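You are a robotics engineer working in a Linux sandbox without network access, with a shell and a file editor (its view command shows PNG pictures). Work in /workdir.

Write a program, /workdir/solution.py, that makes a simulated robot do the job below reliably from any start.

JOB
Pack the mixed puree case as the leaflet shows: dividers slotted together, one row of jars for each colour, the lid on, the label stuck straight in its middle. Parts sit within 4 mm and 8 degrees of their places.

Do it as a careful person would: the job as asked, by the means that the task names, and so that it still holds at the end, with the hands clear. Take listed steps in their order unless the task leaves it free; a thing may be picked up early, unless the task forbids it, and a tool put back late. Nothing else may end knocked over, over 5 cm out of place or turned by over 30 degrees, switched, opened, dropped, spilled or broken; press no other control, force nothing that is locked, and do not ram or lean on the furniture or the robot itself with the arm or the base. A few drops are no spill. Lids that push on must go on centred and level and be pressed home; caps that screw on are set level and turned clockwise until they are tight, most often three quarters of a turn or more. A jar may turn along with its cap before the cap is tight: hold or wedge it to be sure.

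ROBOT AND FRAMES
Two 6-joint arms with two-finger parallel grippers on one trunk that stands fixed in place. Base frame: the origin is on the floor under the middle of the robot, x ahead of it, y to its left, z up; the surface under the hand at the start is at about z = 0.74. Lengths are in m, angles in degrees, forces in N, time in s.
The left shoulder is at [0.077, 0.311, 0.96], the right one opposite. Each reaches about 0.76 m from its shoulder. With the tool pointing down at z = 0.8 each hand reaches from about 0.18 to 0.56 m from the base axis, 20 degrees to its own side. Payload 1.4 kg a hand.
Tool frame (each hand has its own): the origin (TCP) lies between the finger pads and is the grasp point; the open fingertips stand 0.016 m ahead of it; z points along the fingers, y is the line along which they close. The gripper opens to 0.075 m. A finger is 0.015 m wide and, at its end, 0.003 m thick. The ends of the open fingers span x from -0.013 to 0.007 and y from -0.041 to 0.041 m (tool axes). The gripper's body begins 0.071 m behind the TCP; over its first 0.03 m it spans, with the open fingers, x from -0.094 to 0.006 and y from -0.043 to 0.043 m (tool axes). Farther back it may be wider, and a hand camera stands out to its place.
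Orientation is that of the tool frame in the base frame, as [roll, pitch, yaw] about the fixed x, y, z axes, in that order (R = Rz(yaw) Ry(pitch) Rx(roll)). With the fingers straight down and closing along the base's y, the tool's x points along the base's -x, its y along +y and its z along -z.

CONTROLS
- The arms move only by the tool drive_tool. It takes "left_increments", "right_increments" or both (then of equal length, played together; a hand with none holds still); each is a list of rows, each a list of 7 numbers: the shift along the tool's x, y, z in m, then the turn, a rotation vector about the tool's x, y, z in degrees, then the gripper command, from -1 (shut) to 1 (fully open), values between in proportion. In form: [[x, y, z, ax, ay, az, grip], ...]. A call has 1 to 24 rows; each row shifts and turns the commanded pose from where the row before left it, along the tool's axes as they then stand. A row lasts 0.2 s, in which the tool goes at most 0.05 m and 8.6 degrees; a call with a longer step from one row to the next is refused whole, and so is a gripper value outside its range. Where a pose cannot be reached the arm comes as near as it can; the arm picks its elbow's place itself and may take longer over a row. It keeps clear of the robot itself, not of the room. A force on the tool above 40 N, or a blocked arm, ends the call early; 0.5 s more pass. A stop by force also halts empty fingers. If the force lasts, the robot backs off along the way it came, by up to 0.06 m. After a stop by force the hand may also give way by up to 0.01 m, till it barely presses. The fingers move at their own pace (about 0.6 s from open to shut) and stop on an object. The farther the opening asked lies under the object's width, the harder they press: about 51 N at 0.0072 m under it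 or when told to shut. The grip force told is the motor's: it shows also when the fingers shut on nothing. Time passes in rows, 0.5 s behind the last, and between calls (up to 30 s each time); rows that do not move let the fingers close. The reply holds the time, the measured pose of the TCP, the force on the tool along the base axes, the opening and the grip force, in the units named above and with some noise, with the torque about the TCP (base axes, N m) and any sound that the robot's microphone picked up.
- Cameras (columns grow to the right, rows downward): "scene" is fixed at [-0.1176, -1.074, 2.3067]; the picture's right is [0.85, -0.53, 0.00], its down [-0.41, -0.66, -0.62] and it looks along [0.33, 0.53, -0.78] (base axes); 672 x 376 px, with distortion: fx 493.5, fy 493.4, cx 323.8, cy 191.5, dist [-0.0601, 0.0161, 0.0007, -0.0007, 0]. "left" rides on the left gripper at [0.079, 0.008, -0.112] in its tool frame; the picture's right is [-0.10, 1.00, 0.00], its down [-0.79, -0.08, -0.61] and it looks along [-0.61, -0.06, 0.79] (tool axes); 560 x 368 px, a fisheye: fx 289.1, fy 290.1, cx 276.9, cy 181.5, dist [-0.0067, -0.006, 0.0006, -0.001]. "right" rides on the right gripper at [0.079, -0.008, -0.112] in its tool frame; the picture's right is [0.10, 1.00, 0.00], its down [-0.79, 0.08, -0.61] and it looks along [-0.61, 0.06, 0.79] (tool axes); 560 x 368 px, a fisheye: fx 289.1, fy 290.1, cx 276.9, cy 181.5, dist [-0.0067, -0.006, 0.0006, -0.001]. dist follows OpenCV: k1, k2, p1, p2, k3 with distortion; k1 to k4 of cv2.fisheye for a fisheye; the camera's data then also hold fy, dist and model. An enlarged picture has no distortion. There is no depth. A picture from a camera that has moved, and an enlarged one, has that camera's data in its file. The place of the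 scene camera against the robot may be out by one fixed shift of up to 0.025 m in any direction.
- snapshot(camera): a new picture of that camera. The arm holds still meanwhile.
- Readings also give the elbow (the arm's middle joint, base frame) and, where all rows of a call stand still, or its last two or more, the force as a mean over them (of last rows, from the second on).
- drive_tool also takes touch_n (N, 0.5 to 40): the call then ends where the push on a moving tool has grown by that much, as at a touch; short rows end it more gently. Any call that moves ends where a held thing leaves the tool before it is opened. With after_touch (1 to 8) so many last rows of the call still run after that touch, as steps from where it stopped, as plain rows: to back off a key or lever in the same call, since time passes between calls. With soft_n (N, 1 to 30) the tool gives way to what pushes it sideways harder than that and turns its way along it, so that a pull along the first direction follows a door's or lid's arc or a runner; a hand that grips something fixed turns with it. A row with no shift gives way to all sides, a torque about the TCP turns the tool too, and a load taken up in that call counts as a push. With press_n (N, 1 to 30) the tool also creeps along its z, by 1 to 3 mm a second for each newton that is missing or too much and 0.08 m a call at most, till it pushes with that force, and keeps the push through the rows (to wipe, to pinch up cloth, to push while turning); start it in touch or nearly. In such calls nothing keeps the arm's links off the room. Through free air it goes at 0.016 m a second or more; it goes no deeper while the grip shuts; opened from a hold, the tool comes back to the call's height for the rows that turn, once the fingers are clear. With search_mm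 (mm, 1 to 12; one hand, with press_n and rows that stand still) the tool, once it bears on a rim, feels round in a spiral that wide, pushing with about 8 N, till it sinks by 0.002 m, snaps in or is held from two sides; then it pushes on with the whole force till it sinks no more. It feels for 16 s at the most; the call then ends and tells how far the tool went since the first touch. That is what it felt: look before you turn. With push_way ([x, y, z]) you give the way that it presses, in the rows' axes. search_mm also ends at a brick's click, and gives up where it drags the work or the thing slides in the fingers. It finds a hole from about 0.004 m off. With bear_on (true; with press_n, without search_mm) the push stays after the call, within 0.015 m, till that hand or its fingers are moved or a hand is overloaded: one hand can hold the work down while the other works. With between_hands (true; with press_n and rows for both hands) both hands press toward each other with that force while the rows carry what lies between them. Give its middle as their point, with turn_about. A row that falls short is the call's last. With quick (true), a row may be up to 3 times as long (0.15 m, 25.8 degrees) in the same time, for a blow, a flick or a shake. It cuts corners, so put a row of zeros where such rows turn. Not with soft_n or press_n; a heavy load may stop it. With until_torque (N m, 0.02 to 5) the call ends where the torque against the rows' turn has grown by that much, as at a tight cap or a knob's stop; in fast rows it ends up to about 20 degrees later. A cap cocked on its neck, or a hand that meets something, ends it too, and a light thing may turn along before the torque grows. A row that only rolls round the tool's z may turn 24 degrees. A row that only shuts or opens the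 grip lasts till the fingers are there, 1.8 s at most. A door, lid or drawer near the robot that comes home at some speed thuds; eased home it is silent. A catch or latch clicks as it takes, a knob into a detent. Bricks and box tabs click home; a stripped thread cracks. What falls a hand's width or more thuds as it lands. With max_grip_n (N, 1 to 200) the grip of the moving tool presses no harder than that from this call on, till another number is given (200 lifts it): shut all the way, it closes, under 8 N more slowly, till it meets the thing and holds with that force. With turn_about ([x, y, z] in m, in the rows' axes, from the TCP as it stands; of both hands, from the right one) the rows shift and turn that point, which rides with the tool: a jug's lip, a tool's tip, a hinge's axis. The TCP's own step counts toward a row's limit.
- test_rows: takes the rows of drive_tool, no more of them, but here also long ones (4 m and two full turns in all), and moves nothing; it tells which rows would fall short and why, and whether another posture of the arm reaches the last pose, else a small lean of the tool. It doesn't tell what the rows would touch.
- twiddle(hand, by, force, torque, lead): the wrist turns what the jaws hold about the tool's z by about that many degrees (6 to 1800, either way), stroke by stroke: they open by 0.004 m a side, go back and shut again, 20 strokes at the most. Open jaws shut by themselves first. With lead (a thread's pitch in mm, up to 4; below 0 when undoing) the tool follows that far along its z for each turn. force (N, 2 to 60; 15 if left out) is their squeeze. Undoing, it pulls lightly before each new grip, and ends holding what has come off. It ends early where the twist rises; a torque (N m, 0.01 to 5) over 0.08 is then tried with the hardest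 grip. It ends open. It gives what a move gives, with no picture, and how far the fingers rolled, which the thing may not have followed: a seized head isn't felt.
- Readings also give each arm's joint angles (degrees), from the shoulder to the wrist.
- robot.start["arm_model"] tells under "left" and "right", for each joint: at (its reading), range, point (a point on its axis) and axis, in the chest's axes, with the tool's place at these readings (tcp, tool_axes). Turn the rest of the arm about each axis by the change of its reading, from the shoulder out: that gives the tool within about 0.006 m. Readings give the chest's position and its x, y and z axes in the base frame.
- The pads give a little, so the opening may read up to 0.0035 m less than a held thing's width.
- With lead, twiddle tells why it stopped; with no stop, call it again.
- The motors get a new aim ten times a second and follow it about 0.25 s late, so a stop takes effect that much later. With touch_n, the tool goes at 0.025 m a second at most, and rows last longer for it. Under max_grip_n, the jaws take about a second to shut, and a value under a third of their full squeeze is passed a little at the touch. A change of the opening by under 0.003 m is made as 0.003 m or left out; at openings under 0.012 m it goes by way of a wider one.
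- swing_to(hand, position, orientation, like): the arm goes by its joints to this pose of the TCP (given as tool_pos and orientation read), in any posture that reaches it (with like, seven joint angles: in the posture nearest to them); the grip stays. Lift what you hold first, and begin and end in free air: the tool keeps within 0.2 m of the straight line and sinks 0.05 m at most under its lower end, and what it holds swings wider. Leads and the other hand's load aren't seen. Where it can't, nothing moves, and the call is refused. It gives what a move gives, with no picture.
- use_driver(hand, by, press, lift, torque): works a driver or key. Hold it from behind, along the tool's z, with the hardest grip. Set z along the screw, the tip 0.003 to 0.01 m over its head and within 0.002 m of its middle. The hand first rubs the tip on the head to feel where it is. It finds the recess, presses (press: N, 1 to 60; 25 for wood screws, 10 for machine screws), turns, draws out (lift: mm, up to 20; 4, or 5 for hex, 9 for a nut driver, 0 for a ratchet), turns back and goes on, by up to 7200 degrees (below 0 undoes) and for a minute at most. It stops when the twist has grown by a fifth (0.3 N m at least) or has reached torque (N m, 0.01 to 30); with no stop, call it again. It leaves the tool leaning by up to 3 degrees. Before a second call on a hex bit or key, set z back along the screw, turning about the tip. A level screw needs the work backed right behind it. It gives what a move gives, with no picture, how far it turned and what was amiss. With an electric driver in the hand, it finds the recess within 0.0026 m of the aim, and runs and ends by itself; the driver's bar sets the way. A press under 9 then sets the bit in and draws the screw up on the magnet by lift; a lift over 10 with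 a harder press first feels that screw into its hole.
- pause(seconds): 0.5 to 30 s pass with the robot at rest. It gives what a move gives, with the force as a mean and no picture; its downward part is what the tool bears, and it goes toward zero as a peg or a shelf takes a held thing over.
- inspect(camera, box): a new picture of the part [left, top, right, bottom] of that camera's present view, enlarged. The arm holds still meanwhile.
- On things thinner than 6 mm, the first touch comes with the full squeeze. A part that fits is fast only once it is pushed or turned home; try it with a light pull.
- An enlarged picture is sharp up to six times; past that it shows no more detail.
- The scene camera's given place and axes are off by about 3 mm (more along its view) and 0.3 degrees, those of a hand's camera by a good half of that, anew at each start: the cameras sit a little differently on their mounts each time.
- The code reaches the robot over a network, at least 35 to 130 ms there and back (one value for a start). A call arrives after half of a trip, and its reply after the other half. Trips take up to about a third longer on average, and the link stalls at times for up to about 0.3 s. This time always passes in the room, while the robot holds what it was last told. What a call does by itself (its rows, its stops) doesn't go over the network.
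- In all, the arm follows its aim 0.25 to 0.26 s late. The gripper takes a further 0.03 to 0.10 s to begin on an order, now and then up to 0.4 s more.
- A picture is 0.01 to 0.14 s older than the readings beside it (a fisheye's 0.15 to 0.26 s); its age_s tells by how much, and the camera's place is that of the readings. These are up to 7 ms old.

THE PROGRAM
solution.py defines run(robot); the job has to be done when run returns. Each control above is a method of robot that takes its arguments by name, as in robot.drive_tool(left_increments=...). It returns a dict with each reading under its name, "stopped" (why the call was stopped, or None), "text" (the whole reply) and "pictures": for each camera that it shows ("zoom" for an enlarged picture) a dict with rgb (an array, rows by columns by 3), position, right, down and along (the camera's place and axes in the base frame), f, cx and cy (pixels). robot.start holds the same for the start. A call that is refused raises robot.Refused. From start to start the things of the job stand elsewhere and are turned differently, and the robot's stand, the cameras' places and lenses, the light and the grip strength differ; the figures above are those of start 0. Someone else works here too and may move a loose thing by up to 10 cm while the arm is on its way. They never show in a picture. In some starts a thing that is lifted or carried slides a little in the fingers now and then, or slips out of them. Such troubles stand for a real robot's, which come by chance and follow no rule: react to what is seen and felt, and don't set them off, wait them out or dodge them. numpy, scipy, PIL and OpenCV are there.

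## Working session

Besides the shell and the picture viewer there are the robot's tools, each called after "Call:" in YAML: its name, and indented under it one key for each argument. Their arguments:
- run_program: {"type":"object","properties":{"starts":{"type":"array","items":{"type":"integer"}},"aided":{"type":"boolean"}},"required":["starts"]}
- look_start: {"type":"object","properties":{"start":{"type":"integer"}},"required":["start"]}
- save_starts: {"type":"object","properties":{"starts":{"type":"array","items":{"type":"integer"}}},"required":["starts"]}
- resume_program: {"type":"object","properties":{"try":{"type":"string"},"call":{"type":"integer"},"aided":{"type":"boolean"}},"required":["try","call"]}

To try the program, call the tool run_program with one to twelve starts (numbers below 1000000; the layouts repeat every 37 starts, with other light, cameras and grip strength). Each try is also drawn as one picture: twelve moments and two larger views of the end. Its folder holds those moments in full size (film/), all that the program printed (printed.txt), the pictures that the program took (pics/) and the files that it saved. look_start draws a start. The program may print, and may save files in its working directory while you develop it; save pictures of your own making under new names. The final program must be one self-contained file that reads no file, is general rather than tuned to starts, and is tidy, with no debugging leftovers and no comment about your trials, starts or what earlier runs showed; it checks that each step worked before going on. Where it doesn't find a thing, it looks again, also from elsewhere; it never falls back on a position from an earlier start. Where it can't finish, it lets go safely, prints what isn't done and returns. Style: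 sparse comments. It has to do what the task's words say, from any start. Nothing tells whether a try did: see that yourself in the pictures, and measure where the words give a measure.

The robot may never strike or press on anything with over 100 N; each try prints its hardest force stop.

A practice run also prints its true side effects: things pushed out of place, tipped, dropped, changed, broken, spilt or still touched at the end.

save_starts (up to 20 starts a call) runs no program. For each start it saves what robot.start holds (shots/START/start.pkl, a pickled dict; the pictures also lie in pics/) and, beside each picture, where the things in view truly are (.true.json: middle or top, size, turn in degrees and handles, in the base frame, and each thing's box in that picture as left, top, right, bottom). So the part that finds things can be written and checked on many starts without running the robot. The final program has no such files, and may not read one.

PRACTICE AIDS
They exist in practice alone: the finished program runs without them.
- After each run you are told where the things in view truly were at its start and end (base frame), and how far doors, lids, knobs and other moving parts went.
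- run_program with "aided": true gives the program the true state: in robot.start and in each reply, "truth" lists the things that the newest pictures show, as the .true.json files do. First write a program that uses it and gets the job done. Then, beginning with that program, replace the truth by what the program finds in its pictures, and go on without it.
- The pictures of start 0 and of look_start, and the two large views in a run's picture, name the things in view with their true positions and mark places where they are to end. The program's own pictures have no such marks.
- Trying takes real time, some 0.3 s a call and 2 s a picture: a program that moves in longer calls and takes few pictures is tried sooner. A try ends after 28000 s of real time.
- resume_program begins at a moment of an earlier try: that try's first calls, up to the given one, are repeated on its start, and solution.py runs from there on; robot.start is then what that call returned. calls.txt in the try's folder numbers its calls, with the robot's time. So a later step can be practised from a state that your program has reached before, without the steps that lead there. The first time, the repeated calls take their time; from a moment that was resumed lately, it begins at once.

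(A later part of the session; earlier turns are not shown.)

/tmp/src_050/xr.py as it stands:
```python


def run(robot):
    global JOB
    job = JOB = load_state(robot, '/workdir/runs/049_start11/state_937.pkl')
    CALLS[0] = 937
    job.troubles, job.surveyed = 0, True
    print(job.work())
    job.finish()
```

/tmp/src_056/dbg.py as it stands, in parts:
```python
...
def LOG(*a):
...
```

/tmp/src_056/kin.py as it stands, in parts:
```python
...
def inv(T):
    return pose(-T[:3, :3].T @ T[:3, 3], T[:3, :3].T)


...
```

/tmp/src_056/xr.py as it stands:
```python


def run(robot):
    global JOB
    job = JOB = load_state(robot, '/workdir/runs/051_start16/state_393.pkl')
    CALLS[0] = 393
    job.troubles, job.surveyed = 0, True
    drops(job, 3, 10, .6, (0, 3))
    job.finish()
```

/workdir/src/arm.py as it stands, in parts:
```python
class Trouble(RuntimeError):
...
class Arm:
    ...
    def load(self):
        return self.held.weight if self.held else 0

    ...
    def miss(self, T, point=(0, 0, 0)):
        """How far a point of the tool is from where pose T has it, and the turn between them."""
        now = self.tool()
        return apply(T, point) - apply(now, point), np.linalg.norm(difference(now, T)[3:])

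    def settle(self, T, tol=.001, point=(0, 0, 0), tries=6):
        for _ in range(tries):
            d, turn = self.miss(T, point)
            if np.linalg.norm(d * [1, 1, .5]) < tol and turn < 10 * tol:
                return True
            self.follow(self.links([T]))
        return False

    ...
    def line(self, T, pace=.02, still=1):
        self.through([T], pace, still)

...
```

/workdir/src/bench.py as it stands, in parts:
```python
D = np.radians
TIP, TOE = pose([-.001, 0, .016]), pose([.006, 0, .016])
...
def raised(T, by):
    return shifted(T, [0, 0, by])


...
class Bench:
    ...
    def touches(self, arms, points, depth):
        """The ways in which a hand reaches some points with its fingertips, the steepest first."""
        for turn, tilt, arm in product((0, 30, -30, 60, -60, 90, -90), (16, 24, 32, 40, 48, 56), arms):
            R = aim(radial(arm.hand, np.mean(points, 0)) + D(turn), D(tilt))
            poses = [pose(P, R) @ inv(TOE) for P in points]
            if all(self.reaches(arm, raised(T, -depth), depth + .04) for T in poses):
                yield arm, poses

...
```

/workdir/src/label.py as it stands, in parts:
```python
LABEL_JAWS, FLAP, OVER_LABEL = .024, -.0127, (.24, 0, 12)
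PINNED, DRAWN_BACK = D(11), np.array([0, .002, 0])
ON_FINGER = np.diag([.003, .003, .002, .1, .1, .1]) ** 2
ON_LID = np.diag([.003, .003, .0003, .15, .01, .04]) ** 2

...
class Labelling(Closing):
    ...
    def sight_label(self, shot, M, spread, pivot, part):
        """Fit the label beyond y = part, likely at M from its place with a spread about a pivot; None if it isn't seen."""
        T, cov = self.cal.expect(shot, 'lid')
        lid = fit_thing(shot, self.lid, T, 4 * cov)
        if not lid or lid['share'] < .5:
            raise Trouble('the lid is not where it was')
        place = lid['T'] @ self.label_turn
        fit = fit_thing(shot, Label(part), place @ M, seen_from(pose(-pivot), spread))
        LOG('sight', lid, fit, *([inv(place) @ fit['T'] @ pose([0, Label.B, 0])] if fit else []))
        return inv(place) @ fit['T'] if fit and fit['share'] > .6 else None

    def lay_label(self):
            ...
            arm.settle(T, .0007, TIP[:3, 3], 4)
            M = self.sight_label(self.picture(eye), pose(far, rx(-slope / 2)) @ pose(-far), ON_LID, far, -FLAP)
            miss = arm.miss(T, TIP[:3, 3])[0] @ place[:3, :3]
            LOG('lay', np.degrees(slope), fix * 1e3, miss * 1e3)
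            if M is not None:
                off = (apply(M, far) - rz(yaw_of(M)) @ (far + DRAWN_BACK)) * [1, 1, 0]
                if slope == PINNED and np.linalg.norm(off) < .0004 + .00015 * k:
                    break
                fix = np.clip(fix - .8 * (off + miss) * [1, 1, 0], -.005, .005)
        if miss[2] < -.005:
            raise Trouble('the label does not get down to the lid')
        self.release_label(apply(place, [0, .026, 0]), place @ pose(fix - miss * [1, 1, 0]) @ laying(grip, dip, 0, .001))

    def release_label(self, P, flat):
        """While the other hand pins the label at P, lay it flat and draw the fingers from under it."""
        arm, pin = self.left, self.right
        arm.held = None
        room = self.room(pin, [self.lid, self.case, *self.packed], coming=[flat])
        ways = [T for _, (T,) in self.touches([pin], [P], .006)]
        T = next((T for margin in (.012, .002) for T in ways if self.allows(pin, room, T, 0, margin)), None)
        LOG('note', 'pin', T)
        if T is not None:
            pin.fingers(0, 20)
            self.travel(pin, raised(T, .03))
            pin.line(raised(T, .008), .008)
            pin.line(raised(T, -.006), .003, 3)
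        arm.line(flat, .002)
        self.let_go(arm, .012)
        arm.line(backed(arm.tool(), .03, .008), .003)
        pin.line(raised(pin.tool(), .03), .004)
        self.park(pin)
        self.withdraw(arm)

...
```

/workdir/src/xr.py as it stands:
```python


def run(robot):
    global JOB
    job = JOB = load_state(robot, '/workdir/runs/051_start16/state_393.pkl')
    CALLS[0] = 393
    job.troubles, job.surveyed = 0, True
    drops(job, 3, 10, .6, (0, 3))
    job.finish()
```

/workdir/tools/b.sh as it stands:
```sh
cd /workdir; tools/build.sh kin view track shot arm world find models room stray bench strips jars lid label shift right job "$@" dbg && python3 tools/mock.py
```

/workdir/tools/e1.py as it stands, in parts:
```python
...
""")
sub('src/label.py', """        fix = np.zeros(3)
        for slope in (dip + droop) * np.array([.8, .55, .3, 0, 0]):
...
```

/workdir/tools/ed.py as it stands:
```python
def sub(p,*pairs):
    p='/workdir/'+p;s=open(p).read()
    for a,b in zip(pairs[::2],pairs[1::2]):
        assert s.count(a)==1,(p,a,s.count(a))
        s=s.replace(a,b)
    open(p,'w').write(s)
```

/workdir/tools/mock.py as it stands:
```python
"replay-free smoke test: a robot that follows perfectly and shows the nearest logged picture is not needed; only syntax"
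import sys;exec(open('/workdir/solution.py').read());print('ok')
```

View /tmp/m.png

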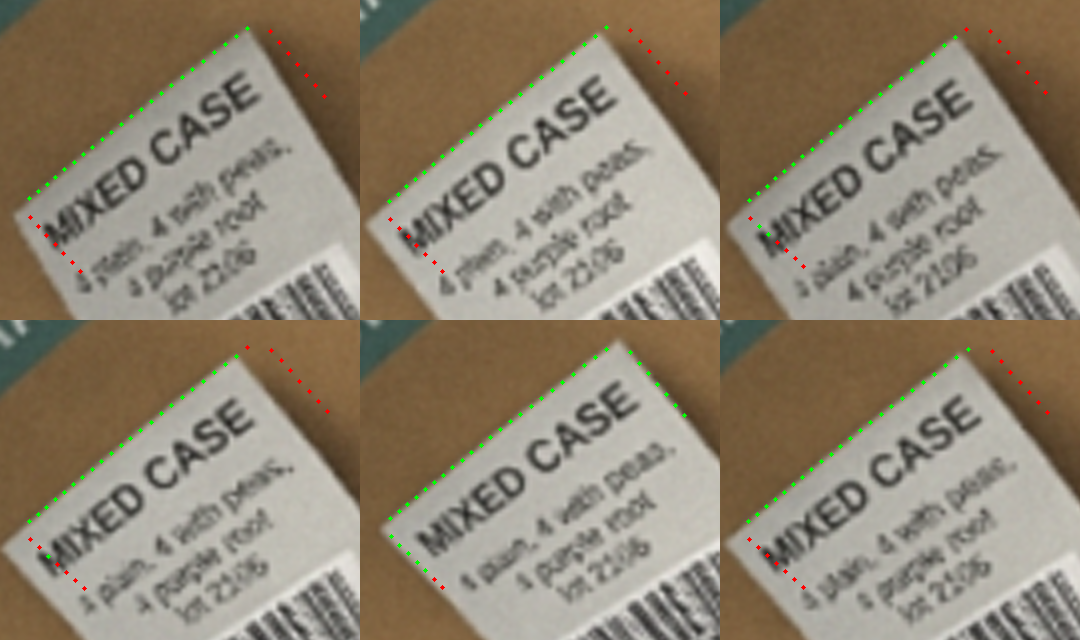

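```bash
cd /workdir/tools; cat > t_m.py <<'E'
from t_label import *
P=pickle.load(open('/workdir/runs/059_start77/log.pkl','rb'))
for m in P['moves']:
    if m['k'] in (173,174,177):
        print(m['k'],m['hand'],m['n'],np.degrees(m['q']).round(1),'err',np.degrees(m['want']-m['q']).round(1),'lead',np.degrees(m['cmd']-m['q']).round(1))
print(np.degrees(m['bias']),np.degrees(m['fr']))
E
python t_m.py; grep -n "text" ../runs/059_start77/log.txt | tail -5 | cut -c1-220
```

```text
173 left 2 [-21.8  72.5  39.5  46.   32.1  15.6] err [ 0.   0.2  1.5 -0.5  0.1  0.3] lead [-0.3 -4.4  4.6 -3.2 -1.   0.3]
173 left 1 [-21.8  71.8  40.6  45.1  32.   15.9] err [-0.   0.8  0.4  0.3  0.3  0.1] lead [-0.4 -3.9  3.7 -2.5 -0.9  1.2]
173 left 1 [-22.1  72.2  42.6  45.6  32.   16. ] err [ 0.   0.6 -1.5 -0.1  0.3  0.1] lead [-1.1 -1.5  1.8 -0.8  0.7  1.1]
173 left 1 [-22.2  71.1  41.2  44.6  32.4  16.3] err [ 0.   1.6 -0.2  0.9  0.1 -0.2] lead [-1.1 -2.7  1.5 -1.5  0.6  0.8]
173 left 1 [-21.8  71.   40.4  45.7  32.3  16.2] err [-0.   1.7  0.6 -0.1  0.1 -0.2] lead [-0.5 -0.2  2.1 -0.9  0.6 -0.5]
174 left 6 [-22.3  72.6  38.4  47.   32.3  16.8] err [-0.1  1.4  0.3 -0.7  0.2 -0.3] lead [-1.3 -0.3  1.9 -1.1  0.6  0.9]
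174 left 1 [-22.4  73.6  38.   47.2  32.3  16. ] err [ 0.1  0.4  0.7 -0.9  0.2  0.3] lead [-1.1 -1.2  3.9 -3.5  0.6  0.2]
174 left 1 [-22.   73.7  37.9  46.4  32.4  16.5] err [-0.   0.3  0.8 -0.1  0.1  0. ] lead [-0.4 -4.2  4.2 -2.9  0.5  1. ]
174 left 1 [-22.   73.6  38.   46.4  32.4  16.5] err [-0.   0.3  0.7 -0.1  0.1  0. ] lead [-0.4 -4.5  4.2 -3.   0.5  1.1]
174 left 1 [-22.   72.9  38.8  45.4  32.4  16.8] err [-0.   1.  -0.1  0.9  0.1 -0.3] lead [-0.5 -3.8  3.5 -2.1  0.6  0.8]
177 left 2 [-21.7  71.4  41.8  45.2  32.5  15.3] err [-0.   1.  -0.1  0.1 -0.   0.3] lead [-0.4 -3.5  3.1 -2.3  0.6 -0.1]
177 left 1 [-22.   71.2  42.3  44.7  32.4  15.5] err [ 0.   1.2 -0.7  0.7 -0.   0.3] lead [-1.1 -0.7  1.2 -1.7 -1.1  1.3]
177 left 1 [-21.7  71.7  40.3  46.7  32.1  15.7] err [-0.   0.9  1.3 -1.3  0.1  0.1] lead [-0.5 -0.8  2.9 -1.9 -1.   1.2]
177 left 1 [-21.7  71.7  41.6  45.6  32.1  16. ] err [-0.   0.8 -0.  -0.2  0.1 -0.1] lead [-0.5 -0.8  3.  -2.4 -1.   1. ]
177 left 1 [-21.7  72.3  39.9  45.7  32.1  15.9] err [-0.   0.3  1.7 -0.2  0.1 -0.1] lead [-0.5 -1.3  3.7 -2.7 -1.   1.1]
[ 0.078 -0.597  0.59  -0.45  -0.125  0.195] [0.447 1.472 0.763 0.784 0.628 0.617]
363:#68/337 text ['stopped in row 7 (right hand): the held thing left the tool; the commanded pose is now the measured one']
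930:#157/909 text ['stopped in row 5 (right hand): the held thing left the tool; the commanded pose is now the measured one']
```

```bash
cd /workdir/tools; cat > /tmp/e.py <<'E'
from ed import sub
sub('src/label.py', "ON_LID = np.diag([.003, .003, .0003", "ON_LID = np.diag([.005, .004, .0003",
"PINNED, DRAWN_BACK = D(11), np.array([0, .002, 0])", "PINNED, DRAWN_BACK = D(11), np.array([0, .001, 0])",
"""        return inv(place) @ fit['T'] if fit and fit['share'] > .6 else None""", """        return inv(place) @ fit['T'] if fit and fit['share'] > (.72 if part > 0 else .6) else None""",
"""                fix = np.clip(fix - .8 * (off + miss) * [1, 1, 0], -.005, .005)
        if miss""", """                fix = np.clip(fix - .8 * (off + miss) * [1, 1, 0], -.007, .007)
        else:
            if self.troubles < 3:
                raise Trouble('the label does not come to its place')
        if miss""",
"""        ways = [T for _, (T,) in self.touches([pin], [P], .006)]""", """        ways = [T for _, (T,) in self.touches([pin], [P], .016)]""",
"""            pin.line(raised(T, -.006), .003, 3)
""", """            pin.settle(raised(T, .006), .0015, TOE[:3, 3], 3)
            pin.line(raised(T, -.016), .003, 3)
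            LOG('pinned', pin.miss(T, TOE[:3, 3])[0] * 1e3)
""")
E
PYTHONPATH=. python /tmp/e.py; cat res.sh; for s in 49 56 74 77 76; do grep -A3 "label plan" ../runs/059_start$s/log.txt >/dev/null; sed -n '/label plan/,$p' ../runs/059_start$s/log.txt | grep " state " | head -1; done; cd ..; tools/res.sh 059_start49 $(sed -n '/label plan/,$p' runs/059_start49/log.txt | grep " state " | head -1 | cut -d/ -f2 | cut -d' ' -f1)
```

```text
#!/bin/bash
# res.sh RUN CALL [python statements] : solution.py resumes from that saved state
cat > /workdir/src/xr.py <<EOF


def run(robot):
    global JOB
    job = JOB = load_state(robot, '/workdir/runs/$1/state_$2.pkl')
    CALLS[0] = $2
    job.troubles, job.surveyed = 0, True
    ${3:-print(job.work())}
    job.finish()
EOF
/workdir/tools/b.sh xt xr
#136/898 state 1
#175/1112 state 1
#131/910 state 1
#166/965 state 1
#155/921 state 1
ok
```

Call:
resume_program:
  try: "059_start49"
  call: 898
  aided: true

```text
start 49: the program ran to its end; ended at 1555 s after 114 calls; force stops 0; side effects: none; picture: runs/060_start49/film.png
truly, at the start (base frame, m): puree case middle [0.456, -0.093, 0.777], turned -95.0 degrees; long divider strip middle [0.294, -0.389, 0.772], turned -91.0 degrees; long divider strip middle [0.324, -0.39, 0.772], turned -91.0 degrees; short divider strip middle [0.354, -0.39, 0.773], turned -91.0 degrees; short divider strip middle [0.384, -0.39, 0.773], turned -91.0 degrees; short divider strip middle [0.414, -0.391, 0.773], turned -91.0 degrees; puree jar middle [0.302, 0.212, 0.774], turned -59.0 degrees; puree jar middle [0.369, 0.111, 0.774], turned 0.0 degrees; puree jar middle [0.31, -0.202, 0.774], turned 112.0 degrees; puree jar middle [0.487, 0.088, 0.774], turned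 74.0 degrees; puree jar middle [0.494, 0.27, 0.774], turned -101.0 degrees; puree jar middle [0.324, 0.303, 0.774], turned 178.0 degrees; puree jar middle [0.314, 0.402, 0.774], turned 62.0 degrees; puree jar middle [0.27, -0.057, 0.774], turned -152.0 degrees; puree jar middle [0.414, 0.441, 0.774], turned -102.0 degrees; puree jar middle [0.633, 0.065, 0.774], turned 88.0 degrees
truly, at the end (base frame, m): puree case middle [0.538, -0.1, 0.777], turned -107.0 degrees; long divider strip middle [0.565, -0.108, 0.77], turned 72.0 degrees; long divider strip middle [0.51, -0.091, 0.77], turned 72.0 degrees; short divider strip middle [0.521, -0.154, 0.769], turned -17.0 degrees; short divider strip middle [0.538, -0.1, 0.769], turned -17.0 degrees; short divider strip middle [0.555, -0.045, 0.769], turned -17.0 degrees; puree jar middle [0.51, -0.002, 0.778], turned -103.0 degrees; puree jar middle [0.457, -0.165, 0.778], turned -25.0 degrees; puree jar middle [0.474, -0.11, 0.778], turned 94.0 degrees; puree jar middle [0.491, -0.056, 0.778], turned 71.0 degrees; puree jar middle [0.565, -0.018, 0.778], turned 129.0 degrees; puree jar middle [0.528, -0.125, 0.778], turned -33.0 degrees; puree jar middle [0.512, -0.182, 0.778], turned -148.0 degrees; puree jar middle [0.617, -0.035, 0.778], turned -159.0 degrees; puree jar middle [0.6, -0.09, 0.778], turned 54.0 degrees; puree jar middle [0.584, -0.144, 0.778], turned -98.0 degrees
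None
```

```bash
cd /workdir; cat > tools/lab.sh <<'E'
#!/bin/bash
grep -vE " (cap|spot|sink|state|peel|press|check|hover|outlook) " /workdir/runs/$1/log.txt | sed -E 's/sight n[0-9]+\/[0-9]+ odd[0-9.]+ d\[[^]]*\] \[[^]]*\]/sight/; s/odd[0-9.]+ d\[[^]]*\] \[[^]]*\]//' | cut -c1-120 | tail -${2:-8}
E
chmod +x tools/lab.sh; tools/lab.sh 060_start49; tools/res.sh 059_start74 910
```

```text
#9/938 sight n32/37  (-0.0007 0.0389 -0.0001|[-6.8  0.1  0.8])
#9/938 lay 11 [1.7 0.1 0. ] [ 0.2  0.2 -1. ]
#9/938 note pin (0.5613 -0.1073 0.8341|[-180.   24. -159.])
#9/945 pinned [-1.2 -0.1 -0.2]
#10/956 sight n92/92  (0.0003 0.0361 0.0009|[0.7 0.5 0.9])
#10/956 laid (0.0009 -0.0019 0.0004|[0.7 0.5 0.9])
#11/1011 sight n92/92  (0.0003 0.0361 0.0008|[0.6 0.5 0.8])
#11/1011 laid (0.0008 -0.0019 0.0004|[0.6 0.5 0.8])
ok
```

Call:
resume_program:
  try: "059_start74"
  call: 910
  aided: true

```text
start 74: the program ran to its end; ended at 1531 s after 152 calls; force stops 0; side effects: none; picture: runs/061_start74/film.png
truly, at the start (base frame, m): puree case middle [0.484, -0.066, 0.777], turned -89.0 degrees; long divider strip middle [0.332, -0.307, 0.772], turned -94.0 degrees; long divider strip middle [0.362, -0.308, 0.772], turned -94.0 degrees; short divider strip middle [0.391, -0.31, 0.773], turned -94.0 degrees; short divider strip middle [0.421, -0.312, 0.773], turned -94.0 degrees; short divider strip middle [0.451, -0.314, 0.773], turned -94.0 degrees; puree jar middle [0.385, 0.372, 0.774], turned 77.0 degrees; puree jar middle [0.639, 0.192, 0.774], turned -55.0 degrees; puree jar middle [0.348, 0.119, 0.774], turned -125.0 degrees; puree jar middle [0.454, 0.104, 0.774], turned -73.0 degrees; puree jar middle [0.472, 0.402, 0.774], turned -42.0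 degrees; puree jar middle [0.552, 0.262, 0.774], turned 167.0 degrees; puree jar middle [0.44, 0.272, 0.774], turned 44.0 degrees; puree jar middle [0.544, 0.172, 0.774], turned -94.0 degrees; puree jar middle [0.581, 0.363, 0.774], turned 158.0 degrees; puree jar middle [0.357, 0.259, 0.774], turned 7.0 degrees
truly, at the end (base frame, m): puree case middle [0.489, -0.063, 0.777], turned -89.0 degrees; long divider strip middle [0.517, -0.062, 0.77], turned 91.0 degrees; long divider strip middle [0.46, -0.064, 0.77], turned 91.0 degrees; short divider strip middle [0.489, -0.12, 0.769], turned 1.0 degrees; short divider strip middle [0.488, -0.063, 0.769], turned 2.0 degrees; short divider strip middle [0.487, -0.006, 0.769], turned 0.0 degrees; puree jar middle [0.432, -0.035, 0.778], turned 41.0 degrees; puree jar middle [0.431, -0.093, 0.778], turned -162.0 degrees; puree jar middle [0.431, 0.021, 0.778], turned -14.0 degrees; puree jar middle [0.487, -0.034, 0.778], turned -94.0 degrees; puree jar middle [0.486, 0.024, 0.778], turned -25.0 degrees; puree jar middle [0.488, -0.09, 0.778], turned -132.0 degrees; puree jar middle [0.546, -0.033, 0.778], turned 117.0 degrees; puree jar middle [0.545, 0.023, 0.778], turned -12.0 degrees; puree jar middle [0.546, -0.148, 0.778], turned 36.0 degrees; puree jar middle [0.546, -0.091, 0.778], turned 76.0 degrees
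Not done: the label is stuck 4 mm and 3 degrees from its place.
None
```

```bash
cd /workdir; tools/lab.sh 061_start74
```

```text
#13/992 sight n34/37  (-0.0017 0.0379 0.0000|[-7.5  0.2  1.6])
#13/992 lay 11 [ 0.5 -1.9  0. ] [-0.9 -0.  -4.6]
#13/992 note pin (0.5129 -0.0644 0.8343|[-180.    24.   -92.4])
#13/996 pinned [1.  0.  0.5]
#14/1006 sight n92/92  (-0.0005 0.0342 0.0010|[0.8 0.4 2.8])
#14/1006 laid (0.0014 -0.0038 0.0005|[0.8 0.4 2.8])
#15/1061 sight n92/92  (-0.0005 0.0342 0.0009|[0.7 0.5 2.8])
#15/1061 laid (0.0013 -0.0038 0.0005|[0.7 0.5 2.8])
```

```bash
cd /workdir/tools; cat > t_pin.py <<'E'
from dev import *
import re,glob,sys
g=load('kin');globals().update(g)
for f in sorted(sum([glob.glob('/workdir/runs/%s*/log.txt'%p) for p in sys.argv[1:]],[])):
    L=open(f).read().splitlines()
    i=[k for k,l in enumerate(L) if 'note pin (' in l]
    if not i: continue
    i=i[-1]
    num=lambda s:[float(x) for x in re.findall(r'-?\d+\.?\d*',s)]
    before=num([l for l in L[:i] if ' sight ' in l][-1].split('(')[-1]);after=num([l for l in L[i:] if ' laid ' in l][0].split('laid')[1])
    lay=num([l for l in L[:i] if ' lay ' in l][-1].split('lay')[1]);hov=num([l for l in L[:i] if ' hover ' in l][-1].split('hover')[1]);n=sum(' lay ' in l for l in L)
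    plan=[num(l.split(')')[-1]) for l in L if 'label plan' in l]
    print(f.split('/')[-2],'n',n,'droop %.0f fix %.1f %.1f miss %.1f %.1f %.1f tilt %.1f'%(hov[0],lay[1],lay[2],*lay[4:7],before[3]),'shift %.1f %.1f'%((after[0]-before[0]-.038*np.radians(after[5]))*1e3,(after[1]+.038-before[1])*1e3),'final %.1f %.1f'%(after[0]*1e3,after[1]*1e3),plan[-1:] and plan[-1][:2])
E
python t_pin.py 057 058 059 06 | sort -k15 -n
```

```text
057_start39 n 8 droop 8 fix 2.1 -1.8 miss 0.6 -0.1 -0.5 tilt -6.3 shift 0.1 -1.3 final 0.8 -1.1 [1.0, 8.0]
057_start40 n 4 droop 2 fix 1.4 -0.7 miss -0.2 0.1 -0.5 tilt -6.9 shift -1.3 -2.8 final -0.5 -2.9 [1.0, 16.0]
057_start42 n 4 droop 8 fix 1.7 -1.6 miss 0.2 0.3 0.9 tilt -7.3 shift 2.1 -2.1 final 1.5 -1.8 [-1.0, -8.0]
057_start45 n 3 droop 4 fix 0.1 -1.8 miss 0.2 -0.2 0.2 tilt -6.0 shift -0.5 -2.1 final -0.4 -1.8 [-1.0, 8.0]
057_start50 n 4 droop 8 fix -0.2 -2.4 miss -0.8 -0.1 -1.6 tilt -5.9 shift -0.0 -1.5 final -0.2 -2.1 [-1.0, -16.0]
058_start38 n 5 droop 8 fix 0.6 0.7 miss 0.5 0.3 -1.3 tilt -7.1 shift 0.0 -3.0 final -0.4 -1.7 [1.0, 16.0]
058_start41 n 4 droop 3 fix 0.9 1.1 miss 1.0 1.2 0.5 tilt -5.9 shift -0.3 -3.2 final -0.1 -1.8 [1.0, 40.0]
058_start47 n 6 droop 6 fix 0.4 -0.3 miss 0.2 0.4 0.1 tilt -6.1 shift 0.2 -3.0 final -0.1 -1.5 [-1.0, -16.0]
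058_start51 n 5 droop 8 fix 0.2 0.0 miss -0.5 -0.5 0.1 tilt -6.7 shift -1.0 0.1 final -0.3 2.3 [-1.0, -8.0]
058_start52 n 5 droop 9 fix 2.2 -0.0 miss 0.1 0.3 -0.4 tilt -8.5 shift 0.1 0.1 final 0.3 1.8 [-1.0, -8.0]
059_start49 n 3 droop 8 fix 0.6 1.3 miss 0.2 0.3 0.4 tilt -6.7 shift -7.3 -9.2 final -4.3 -7.7 [-1.0, -8.0]
059_start53 n 3 droop 8 fix 1.7 -0.0 miss 0.1 -0.3 0.3 tilt -7.1 shift 0.8 -2.4 final 0.6 -0.0 [-1.0, -8.0]
059_start54 n 4 droop 4 fix 1.1 -1.1 miss -0.1 0.3 -0.7 tilt -6.9 shift -0.3 -2.8 final 0.6 -0.8 [1.0, 8.0]
059_start55 n 4 droop 6 fix -0.0 0.6 miss 0.3 -0.4 -0.2 tilt -6.6 shift -0.0 -2.5 final -0.3 0.0 [-1.0, 8.0]
059_start56 n 4 droop 8 fix 0.6 -0.4 miss 0.6 -0.2 -1.2 tilt -6.8 shift -1.2 -4.1 final -1.0 -2.3 [-1.0, 8.0]
059_start74 n 3 droop 7 fix 1.2 -0.4 miss 0.5 -0.0 0.7 tilt -7.0 shift 1.4 -4.1 final 1.7 -1.7 [1.0, 8.0]
059_start75 n 3 droop 5 fix 0.7 0.5 miss 0.1 0.0 0.1 tilt -6.4 shift 0.2 -1.7 final 0.7 0.5 [1.0, 16.0]
059_start76 n 3 droop 8 fix 0.6 2.0 miss -0.0 -0.4 -1.0 tilt -6.4 shift 0.3 -3.6 final 1.3 -1.2 [1.0, 8.0]
059_start77 n 8 droop 6 fix 0.1 1.7 miss 3.5 -0.0 -3.0 tilt -5.5 shift -5.9 -3.8 final -5.0 -2.5 [1.0, 8.0]
059_start78 n 3 droop 9 fix 1.2 0.7 miss -0.2 0.6 0.6 tilt -6.7 shift 1.2 -1.9 final 1.4 -0.1 [-1.0, -16.0]
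060_start49 n 3 droop 8 fix 1.7 0.1 miss 0.2 0.2 -1.0 tilt -6.8 shift 1.0 -2.8 final 0.9 -1.9 []
061_start74 n 7 droop 7 fix 0.5 -1.9 miss -0.9 -0.0 -4.6 tilt -7.5 shift 1.2 -3.7 final 1.4 -3.8 []
```

```bash
cd /workdir; ls; wc -l src/*.py; cat tools/b.sh tools/build.sh; cat src/label.py
```

```text
calib.pkl
layouts
pairs.pkl
pics
runs
shots
solution.py
src
start0
tools
   232 src/arm.py
   424 src/bench.py
    71 src/dbg.py
    57 src/find.py
   192 src/jars.py
    99 src/job.py
   110 src/kin.py
   215 src/label.py
   222 src/lid.py
   244 src/models.py
   170 src/right.py
    96 src/room.py
   204 src/shift.py
   125 src/shot.py
    63 src/stray.py
   134 src/strips.py
   115 src/track.py
    44 src/view.py
    87 src/world.py
    30 src/x0.py
    81 src/x1.py
    34 src/x2.py
     0 src/x3.py
    22 src/x4.py
    11 src/x5.py
    39 src/x6.py
    40 src/xb.py
    24 src/xh.py
    26 src/xp.py
     9 src/xr.py
    44 src/xs.py
    42 src/xt.py
    42 src/xv.py
  3348 total
cd /workdir; tools/build.sh kin view track shot arm world find models room stray bench strips jars lid label shift right job "$@" dbg && python3 tools/mock.py
#!/bin/bash
cd /workdir/src; cat $(for n in "$@"; do echo $n.py; done) > ../solution.py


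LABEL_JAWS, FLAP, OVER_LABEL = .024, -.0127, (.24, 0, 12)
PINNED, DRAWN_BACK = D(11), np.array([0, .001, 0])
ON_FINGER = np.diag([.003, .003, .002, .1, .1, .1]) ** 2
ON_LID = np.diag([.005, .004, .0003, .15, .01, .04]) ** 2


def on_label(side, turn, roll, dip=0., twist=0.):
    """The hand's pose on a near corner of the label; the twist starts the peel."""
    return pose([side * .028, -.025, 0], ry(-side * twist) @ rx(-dip) @ pinch(np.pi / 2 + turn, 0, roll)) @ inv(TIP)


def laying(grip, dip, slope, height=0.):
    """The hand's pose over the label's place, with the flap at a dip and the rest sloping down to the far edge."""
    run = Label.B - FLAP
    return pose([0, Label.B - run * np.cos(slope), height + run * np.sin(slope)], rx(-dip)) @ pose([0, -FLAP, 0]) @ grip


def undrooped(in_hand):
    """The hand's pose on the held label's flap, and the angle by which the rest droops."""
    up = np.array([0, np.sign(in_hand[1, 2]), 0])
    along = in_hand[:3, 0] * [1, 0, 1] / np.hypot(in_hand[0, 0], in_hand[2, 0])
    grip = pose([0, FLAP, 0]) @ inv(pose(apply(in_hand, [0, FLAP, 0]), np.c_[along, np.cross(up, along), up]))
    return grip, -np.arcsin((grip @ in_hand)[2, 1])


class Labelling(Closing):
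    """Peels the label off by a corner and rolls it onto the lid."""

    def label_path(self, place, grip, dip):
        """The hand's poses: high over the lid, far edge down, laid up to the flap, drawn away."""
        poses = [place @ laying(grip, dip, slope, height) for slope, height in ((dip, .022), (dip, 0), (0, .001))]
        return poses + [backed(poses[-1], .03, .008)]

    def label_plans(self, top):
        """The ways to bring the label to a lid that lies at top: cost, pinch, turn on the lid and dip there."""
        arm, W = self.left, self.where(self.label)
        room, lid = self.room(arm, [self.label], True), Room([(top, Lid.solids[0])], [], [])
        for side, turn, roll in product((-1, 1), D(range(-8, 41, 8)), D([90, -90])):
            grip = side, side * turn, roll
            T = W @ on_label(*grip, D(25), D(9))
            poses = [backed(T, .035), T, raised(T, .05), W @ on_label(*grip, D(25), D(18))]
            if not (self.reaches(arm, poses[3]) and all(self.allows(arm, room, P, LABEL_JAWS, .002) for P in poses[:3])):
                continue
            for F, dip in product((pose(), HALF_TURN), D([29, 36, 43])):
                path = self.label_path(top @ F, on_label(*grip), dip)
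                space = min(arm.solve(P)[1] for P in poses + path)
                if space > self.margin and self.fits(arm, lid, raised(path[2], .004), .008, .002):
                    for cost, _ in self.viewpoints(self.right, top[:3, 3], *OVER_LABEL, path[::2]):
                        yield .1 / space + abs(turn - D(8)) + 3 * dip + cost / 5, grip, F, dip
                        break

    def peel(self, W, grip):
        """Lift the pinched corner in small steps; whether the label came along."""
        arm = self.left
        for twist in D([9, 18]):
            for height in (.006, .012, .018, .025, .032, .04):
                T = raised(W @ on_label(*grip, D(25), twist), height)
                arm.line(T, .003)
                LOG('peel', height, arm.miss(T, TIP[:3, 3])[0] * 1e3)
                if arm.miss(T, TIP[:3, 3])[0][2] > .008:
                    break
            else:
                return True
        return False

    def fetch_label(self):
        arm = self.left
        self.park(self.right)
        arm.fingers(.075)
        self.cal.loosen('label', .004, .03)
        self.circle(arm, self.label, [(-25, 35, .18), (20, 42, .18)])
        plans = list(self.label_plans(self.where(self.lid))) or list(self.tight().label_plans(self.where(self.lid)))
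        if not plans:
            raise Trouble('there is no way to take the label to the lid')
        grip, self.label_turn, self.label_dip = self.choose(plans)
        LOG('note', 'label plan', self.where(self.label), grip[0], np.degrees([*grip[1:], self.label_dip]))
        G = raised(on_label(*grip, D(25), D(9)), -.002)
        arm.fingers(LABEL_JAWS)
        self.travel(arm, backed(self.where(self.label) @ G, .045, .03))
        if not self.check(self.picture(arm), self.label, .5):
            raise Trouble('the label is not where it was')
        W = self.where(self.label)
        arm.line(backed(W @ G, .03), .008)
        arm.settle(backed(W @ G, .03), .002)
        arm.line(W @ G, .004)
        arm.settle(W @ G, .0015, TIP[:3, 3])
        arm.fingers(0, 50, 4)
        if not self.peel(W, grip):
            arm.line(W @ G, .004)
            arm.fingers(LABEL_JAWS, rows=3)
            arm.line(backed(W @ G, .035), .006)
            raise Trouble('the label does not come off its feeder')
        arm.held, arm.in_hand = self.label, inv(on_label(*grip))
        self.standing.remove(self.label)
        arm.came = [backed(W @ G, .035), W @ G, raised(W @ G, .06)]
        arm.line(arm.came[-1], .006)

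    def sight_label(self, shot, M, spread, pivot, part):
        """Fit the label beyond y = part, likely at M from its place with a spread about a pivot; None if it isn't seen."""
        T, cov = self.cal.expect(shot, 'lid')
        lid = fit_thing(shot, self.lid, T, 4 * cov)
        if not lid or lid['share'] < .5:
            raise Trouble('the lid is not where it was')
        place = lid['T'] @ self.label_turn
        fit = fit_thing(shot, Label(part), place @ M, seen_from(pose(-pivot), spread))
        LOG('sight', lid, fit, *([inv(place) @ fit['T'] @ pose([0, Label.B, 0])] if fit else []))
        return inv(place) @ fit['T'] if fit and fit['share'] > (.72 if part > 0 else .6) else None

    def lay_label(self):
        """Set the far edge down and lower the rest nearly onto the lid, until the label is seen in its place."""
        arm, eye, dip = self.left, self.right, self.label_dip

        def ahead():
            return self.label_path(self.where(self.lid) @ self.label_turn, inv(arm.in_hand), dip)
        LOG('state', self)
        self.travel(arm, ahead()[0])
        if not self.stand_by(eye, self.lid, (0, 0, 0), OVER_LABEL, lambda: ahead()[::2]):
            raise Trouble('there is nowhere to watch the label from')
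        arm.line(ahead()[0], .008)
        place, far = self.where(self.lid) @ self.label_turn, np.array([0, Label.B, 0])
        for height, scale in ((.009, 1), (.004, .3), (0, .3)):
            M = self.sight_label(self.picture(eye), inv(place) @ arm.tool() @ arm.in_hand, scale ** 2 * ON_FINGER,
                                 inv(arm.in_hand)[:3, 3], -Label.B if scale == 1 else FLAP)
            if M is None:
                arm.held = None
                raise Trouble('the label is not seen in the hand')
            arm.in_hand = inv(arm.tool()) @ place @ M
            grip, droop = undrooped(arm.in_hand)
            T = place @ laying(grip, dip, dip + droop, height)
            arm.line(T, .003)
            arm.settle(T, .0007, apply(arm.in_hand, far))
            LOG('hover', np.degrees(droop), arm.miss(T, apply(arm.in_hand, far))[0] @ place[:3, :3] * 1e3)
        fix = np.zeros(3)
        for k, slope in enumerate([.8 * (dip + droop), .55 * (dip + droop)] + [PINNED] * 10):
            T = place @ pose(fix) @ laying(grip, dip, slope, .001)
            arm.line(T, .002)
            arm.settle(T, .0007, TIP[:3, 3], 4)
            M = self.sight_label(self.picture(eye), pose(far, rx(-slope / 2)) @ pose(-far), ON_LID, far, -FLAP)
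            miss = arm.miss(T, TIP[:3, 3])[0] @ place[:3, :3]
            LOG('lay', np.degrees(slope), fix * 1e3, miss * 1e3)
            if M is not None:
                off = (apply(M, far) - rz(yaw_of(M)) @ (far + DRAWN_BACK)) * [1, 1, 0]
                if slope == PINNED and np.linalg.norm(off) < .0004 + .00015 * k:
                    break
                fix = np.clip(fix - .8 * (off + miss) * [1, 1, 0], -.007, .007)
        else:
            if self.troubles < 3:
                raise Trouble('the label does not come to its place')
        if miss[2] < -.005:
            raise Trouble('the label does not get down to the lid')
        self.release_label(apply(place, [0, .026, 0]), place @ pose(fix - miss * [1, 1, 0]) @ laying(grip, dip, 0, .001))

    def release_label(self, P, flat):
        """While the other hand pins the label at P, lay it flat and draw the fingers from under it."""
        arm, pin = self.left, self.right
        arm.held = None
        room = self.room(pin, [self.lid, self.case, *self.packed], coming=[flat])
        ways = [T for _, (T,) in self.touches([pin], [P], .016)]
        T = next((T for margin in (.012, .002) for T in ways if self.allows(pin, room, T, 0, margin)), None)
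        LOG('note', 'pin', T)
        if T is not None:
            pin.fingers(0, 20)
            self.travel(pin, raised(T, .03))
            pin.line(raised(T, .008), .008)
            pin.settle(raised(T, .006), .0015, TOE[:3, 3], 3)
            pin.line(raised(T, -.016), .003, 3)
            LOG('pinned', pin.miss(T, TOE[:3, 3])[0] * 1e3)
        arm.line(flat, .002)
        self.let_go(arm, .012)
        arm.line(backed(arm.tool(), .03, .008), .003)
        pin.line(raised(pin.tool(), .03), .004)
        self.park(pin)
        self.withdraw(arm)

    def inspect_label(self):
        """The label's pose from its place; None if it isn't seen there."""
        eye = self.right
        eye.fingers(.075)
        self.park(self.left)
        for turn in (0, 35, -35):
            shot, = self.circle(eye, self.lid, [(turn, 15, .24)])
            M = self.sight_label(shot, pose(), np.diag([.005, .005, .001, .03, .03, .08]) ** 2, np.zeros(3), -Label.B)
            if M is not None:
                LOG('laid', M)
                return M
        return None

    def find_label(self):
        """A label that isn't on the lid is still on its feeder, or clings to the fingers."""
        arm = self.left
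        self.park(self.right)
        if not self.spot(self.label, [self.look(arm, self.where(self.label)[:3, 3], .18, 0, 35)]):
            arm.fingers(0, 50, 4)
            arm.held = self.label

    def stick_label(self):
        if self.label in self.standing:
            self.fetch_label()
        if self.left.held:
            self.lay_label()
        if self.inspect_label() is None:
            self.find_label()
            raise Trouble('the label is not seen on the lid')
        L = self.where(self.lid)
        spots = sorted(product(np.linspace(-.03, .03, 4), repeat=2), key=lambda p: np.hypot(*p))
        self.press(apply(L, [[x, y, 0] for x, y in spots]), .008)
        M = self.inspect_label()
        if M is None or np.linalg.norm((self.where(self.lid) - L)[:3, 3]) > .008:
            raise Trouble('the label has moved under the pressing')
        self.stuck = True
        shift, turn = np.hypot(*M[:2, 3]), abs(np.degrees(yaw_of(M)))
        if shift > .004 or turn > 8:
            print(f'Not done: the label is stuck {shift * 1000:.0f} mm and {turn:.0f} degrees from its place.')
```

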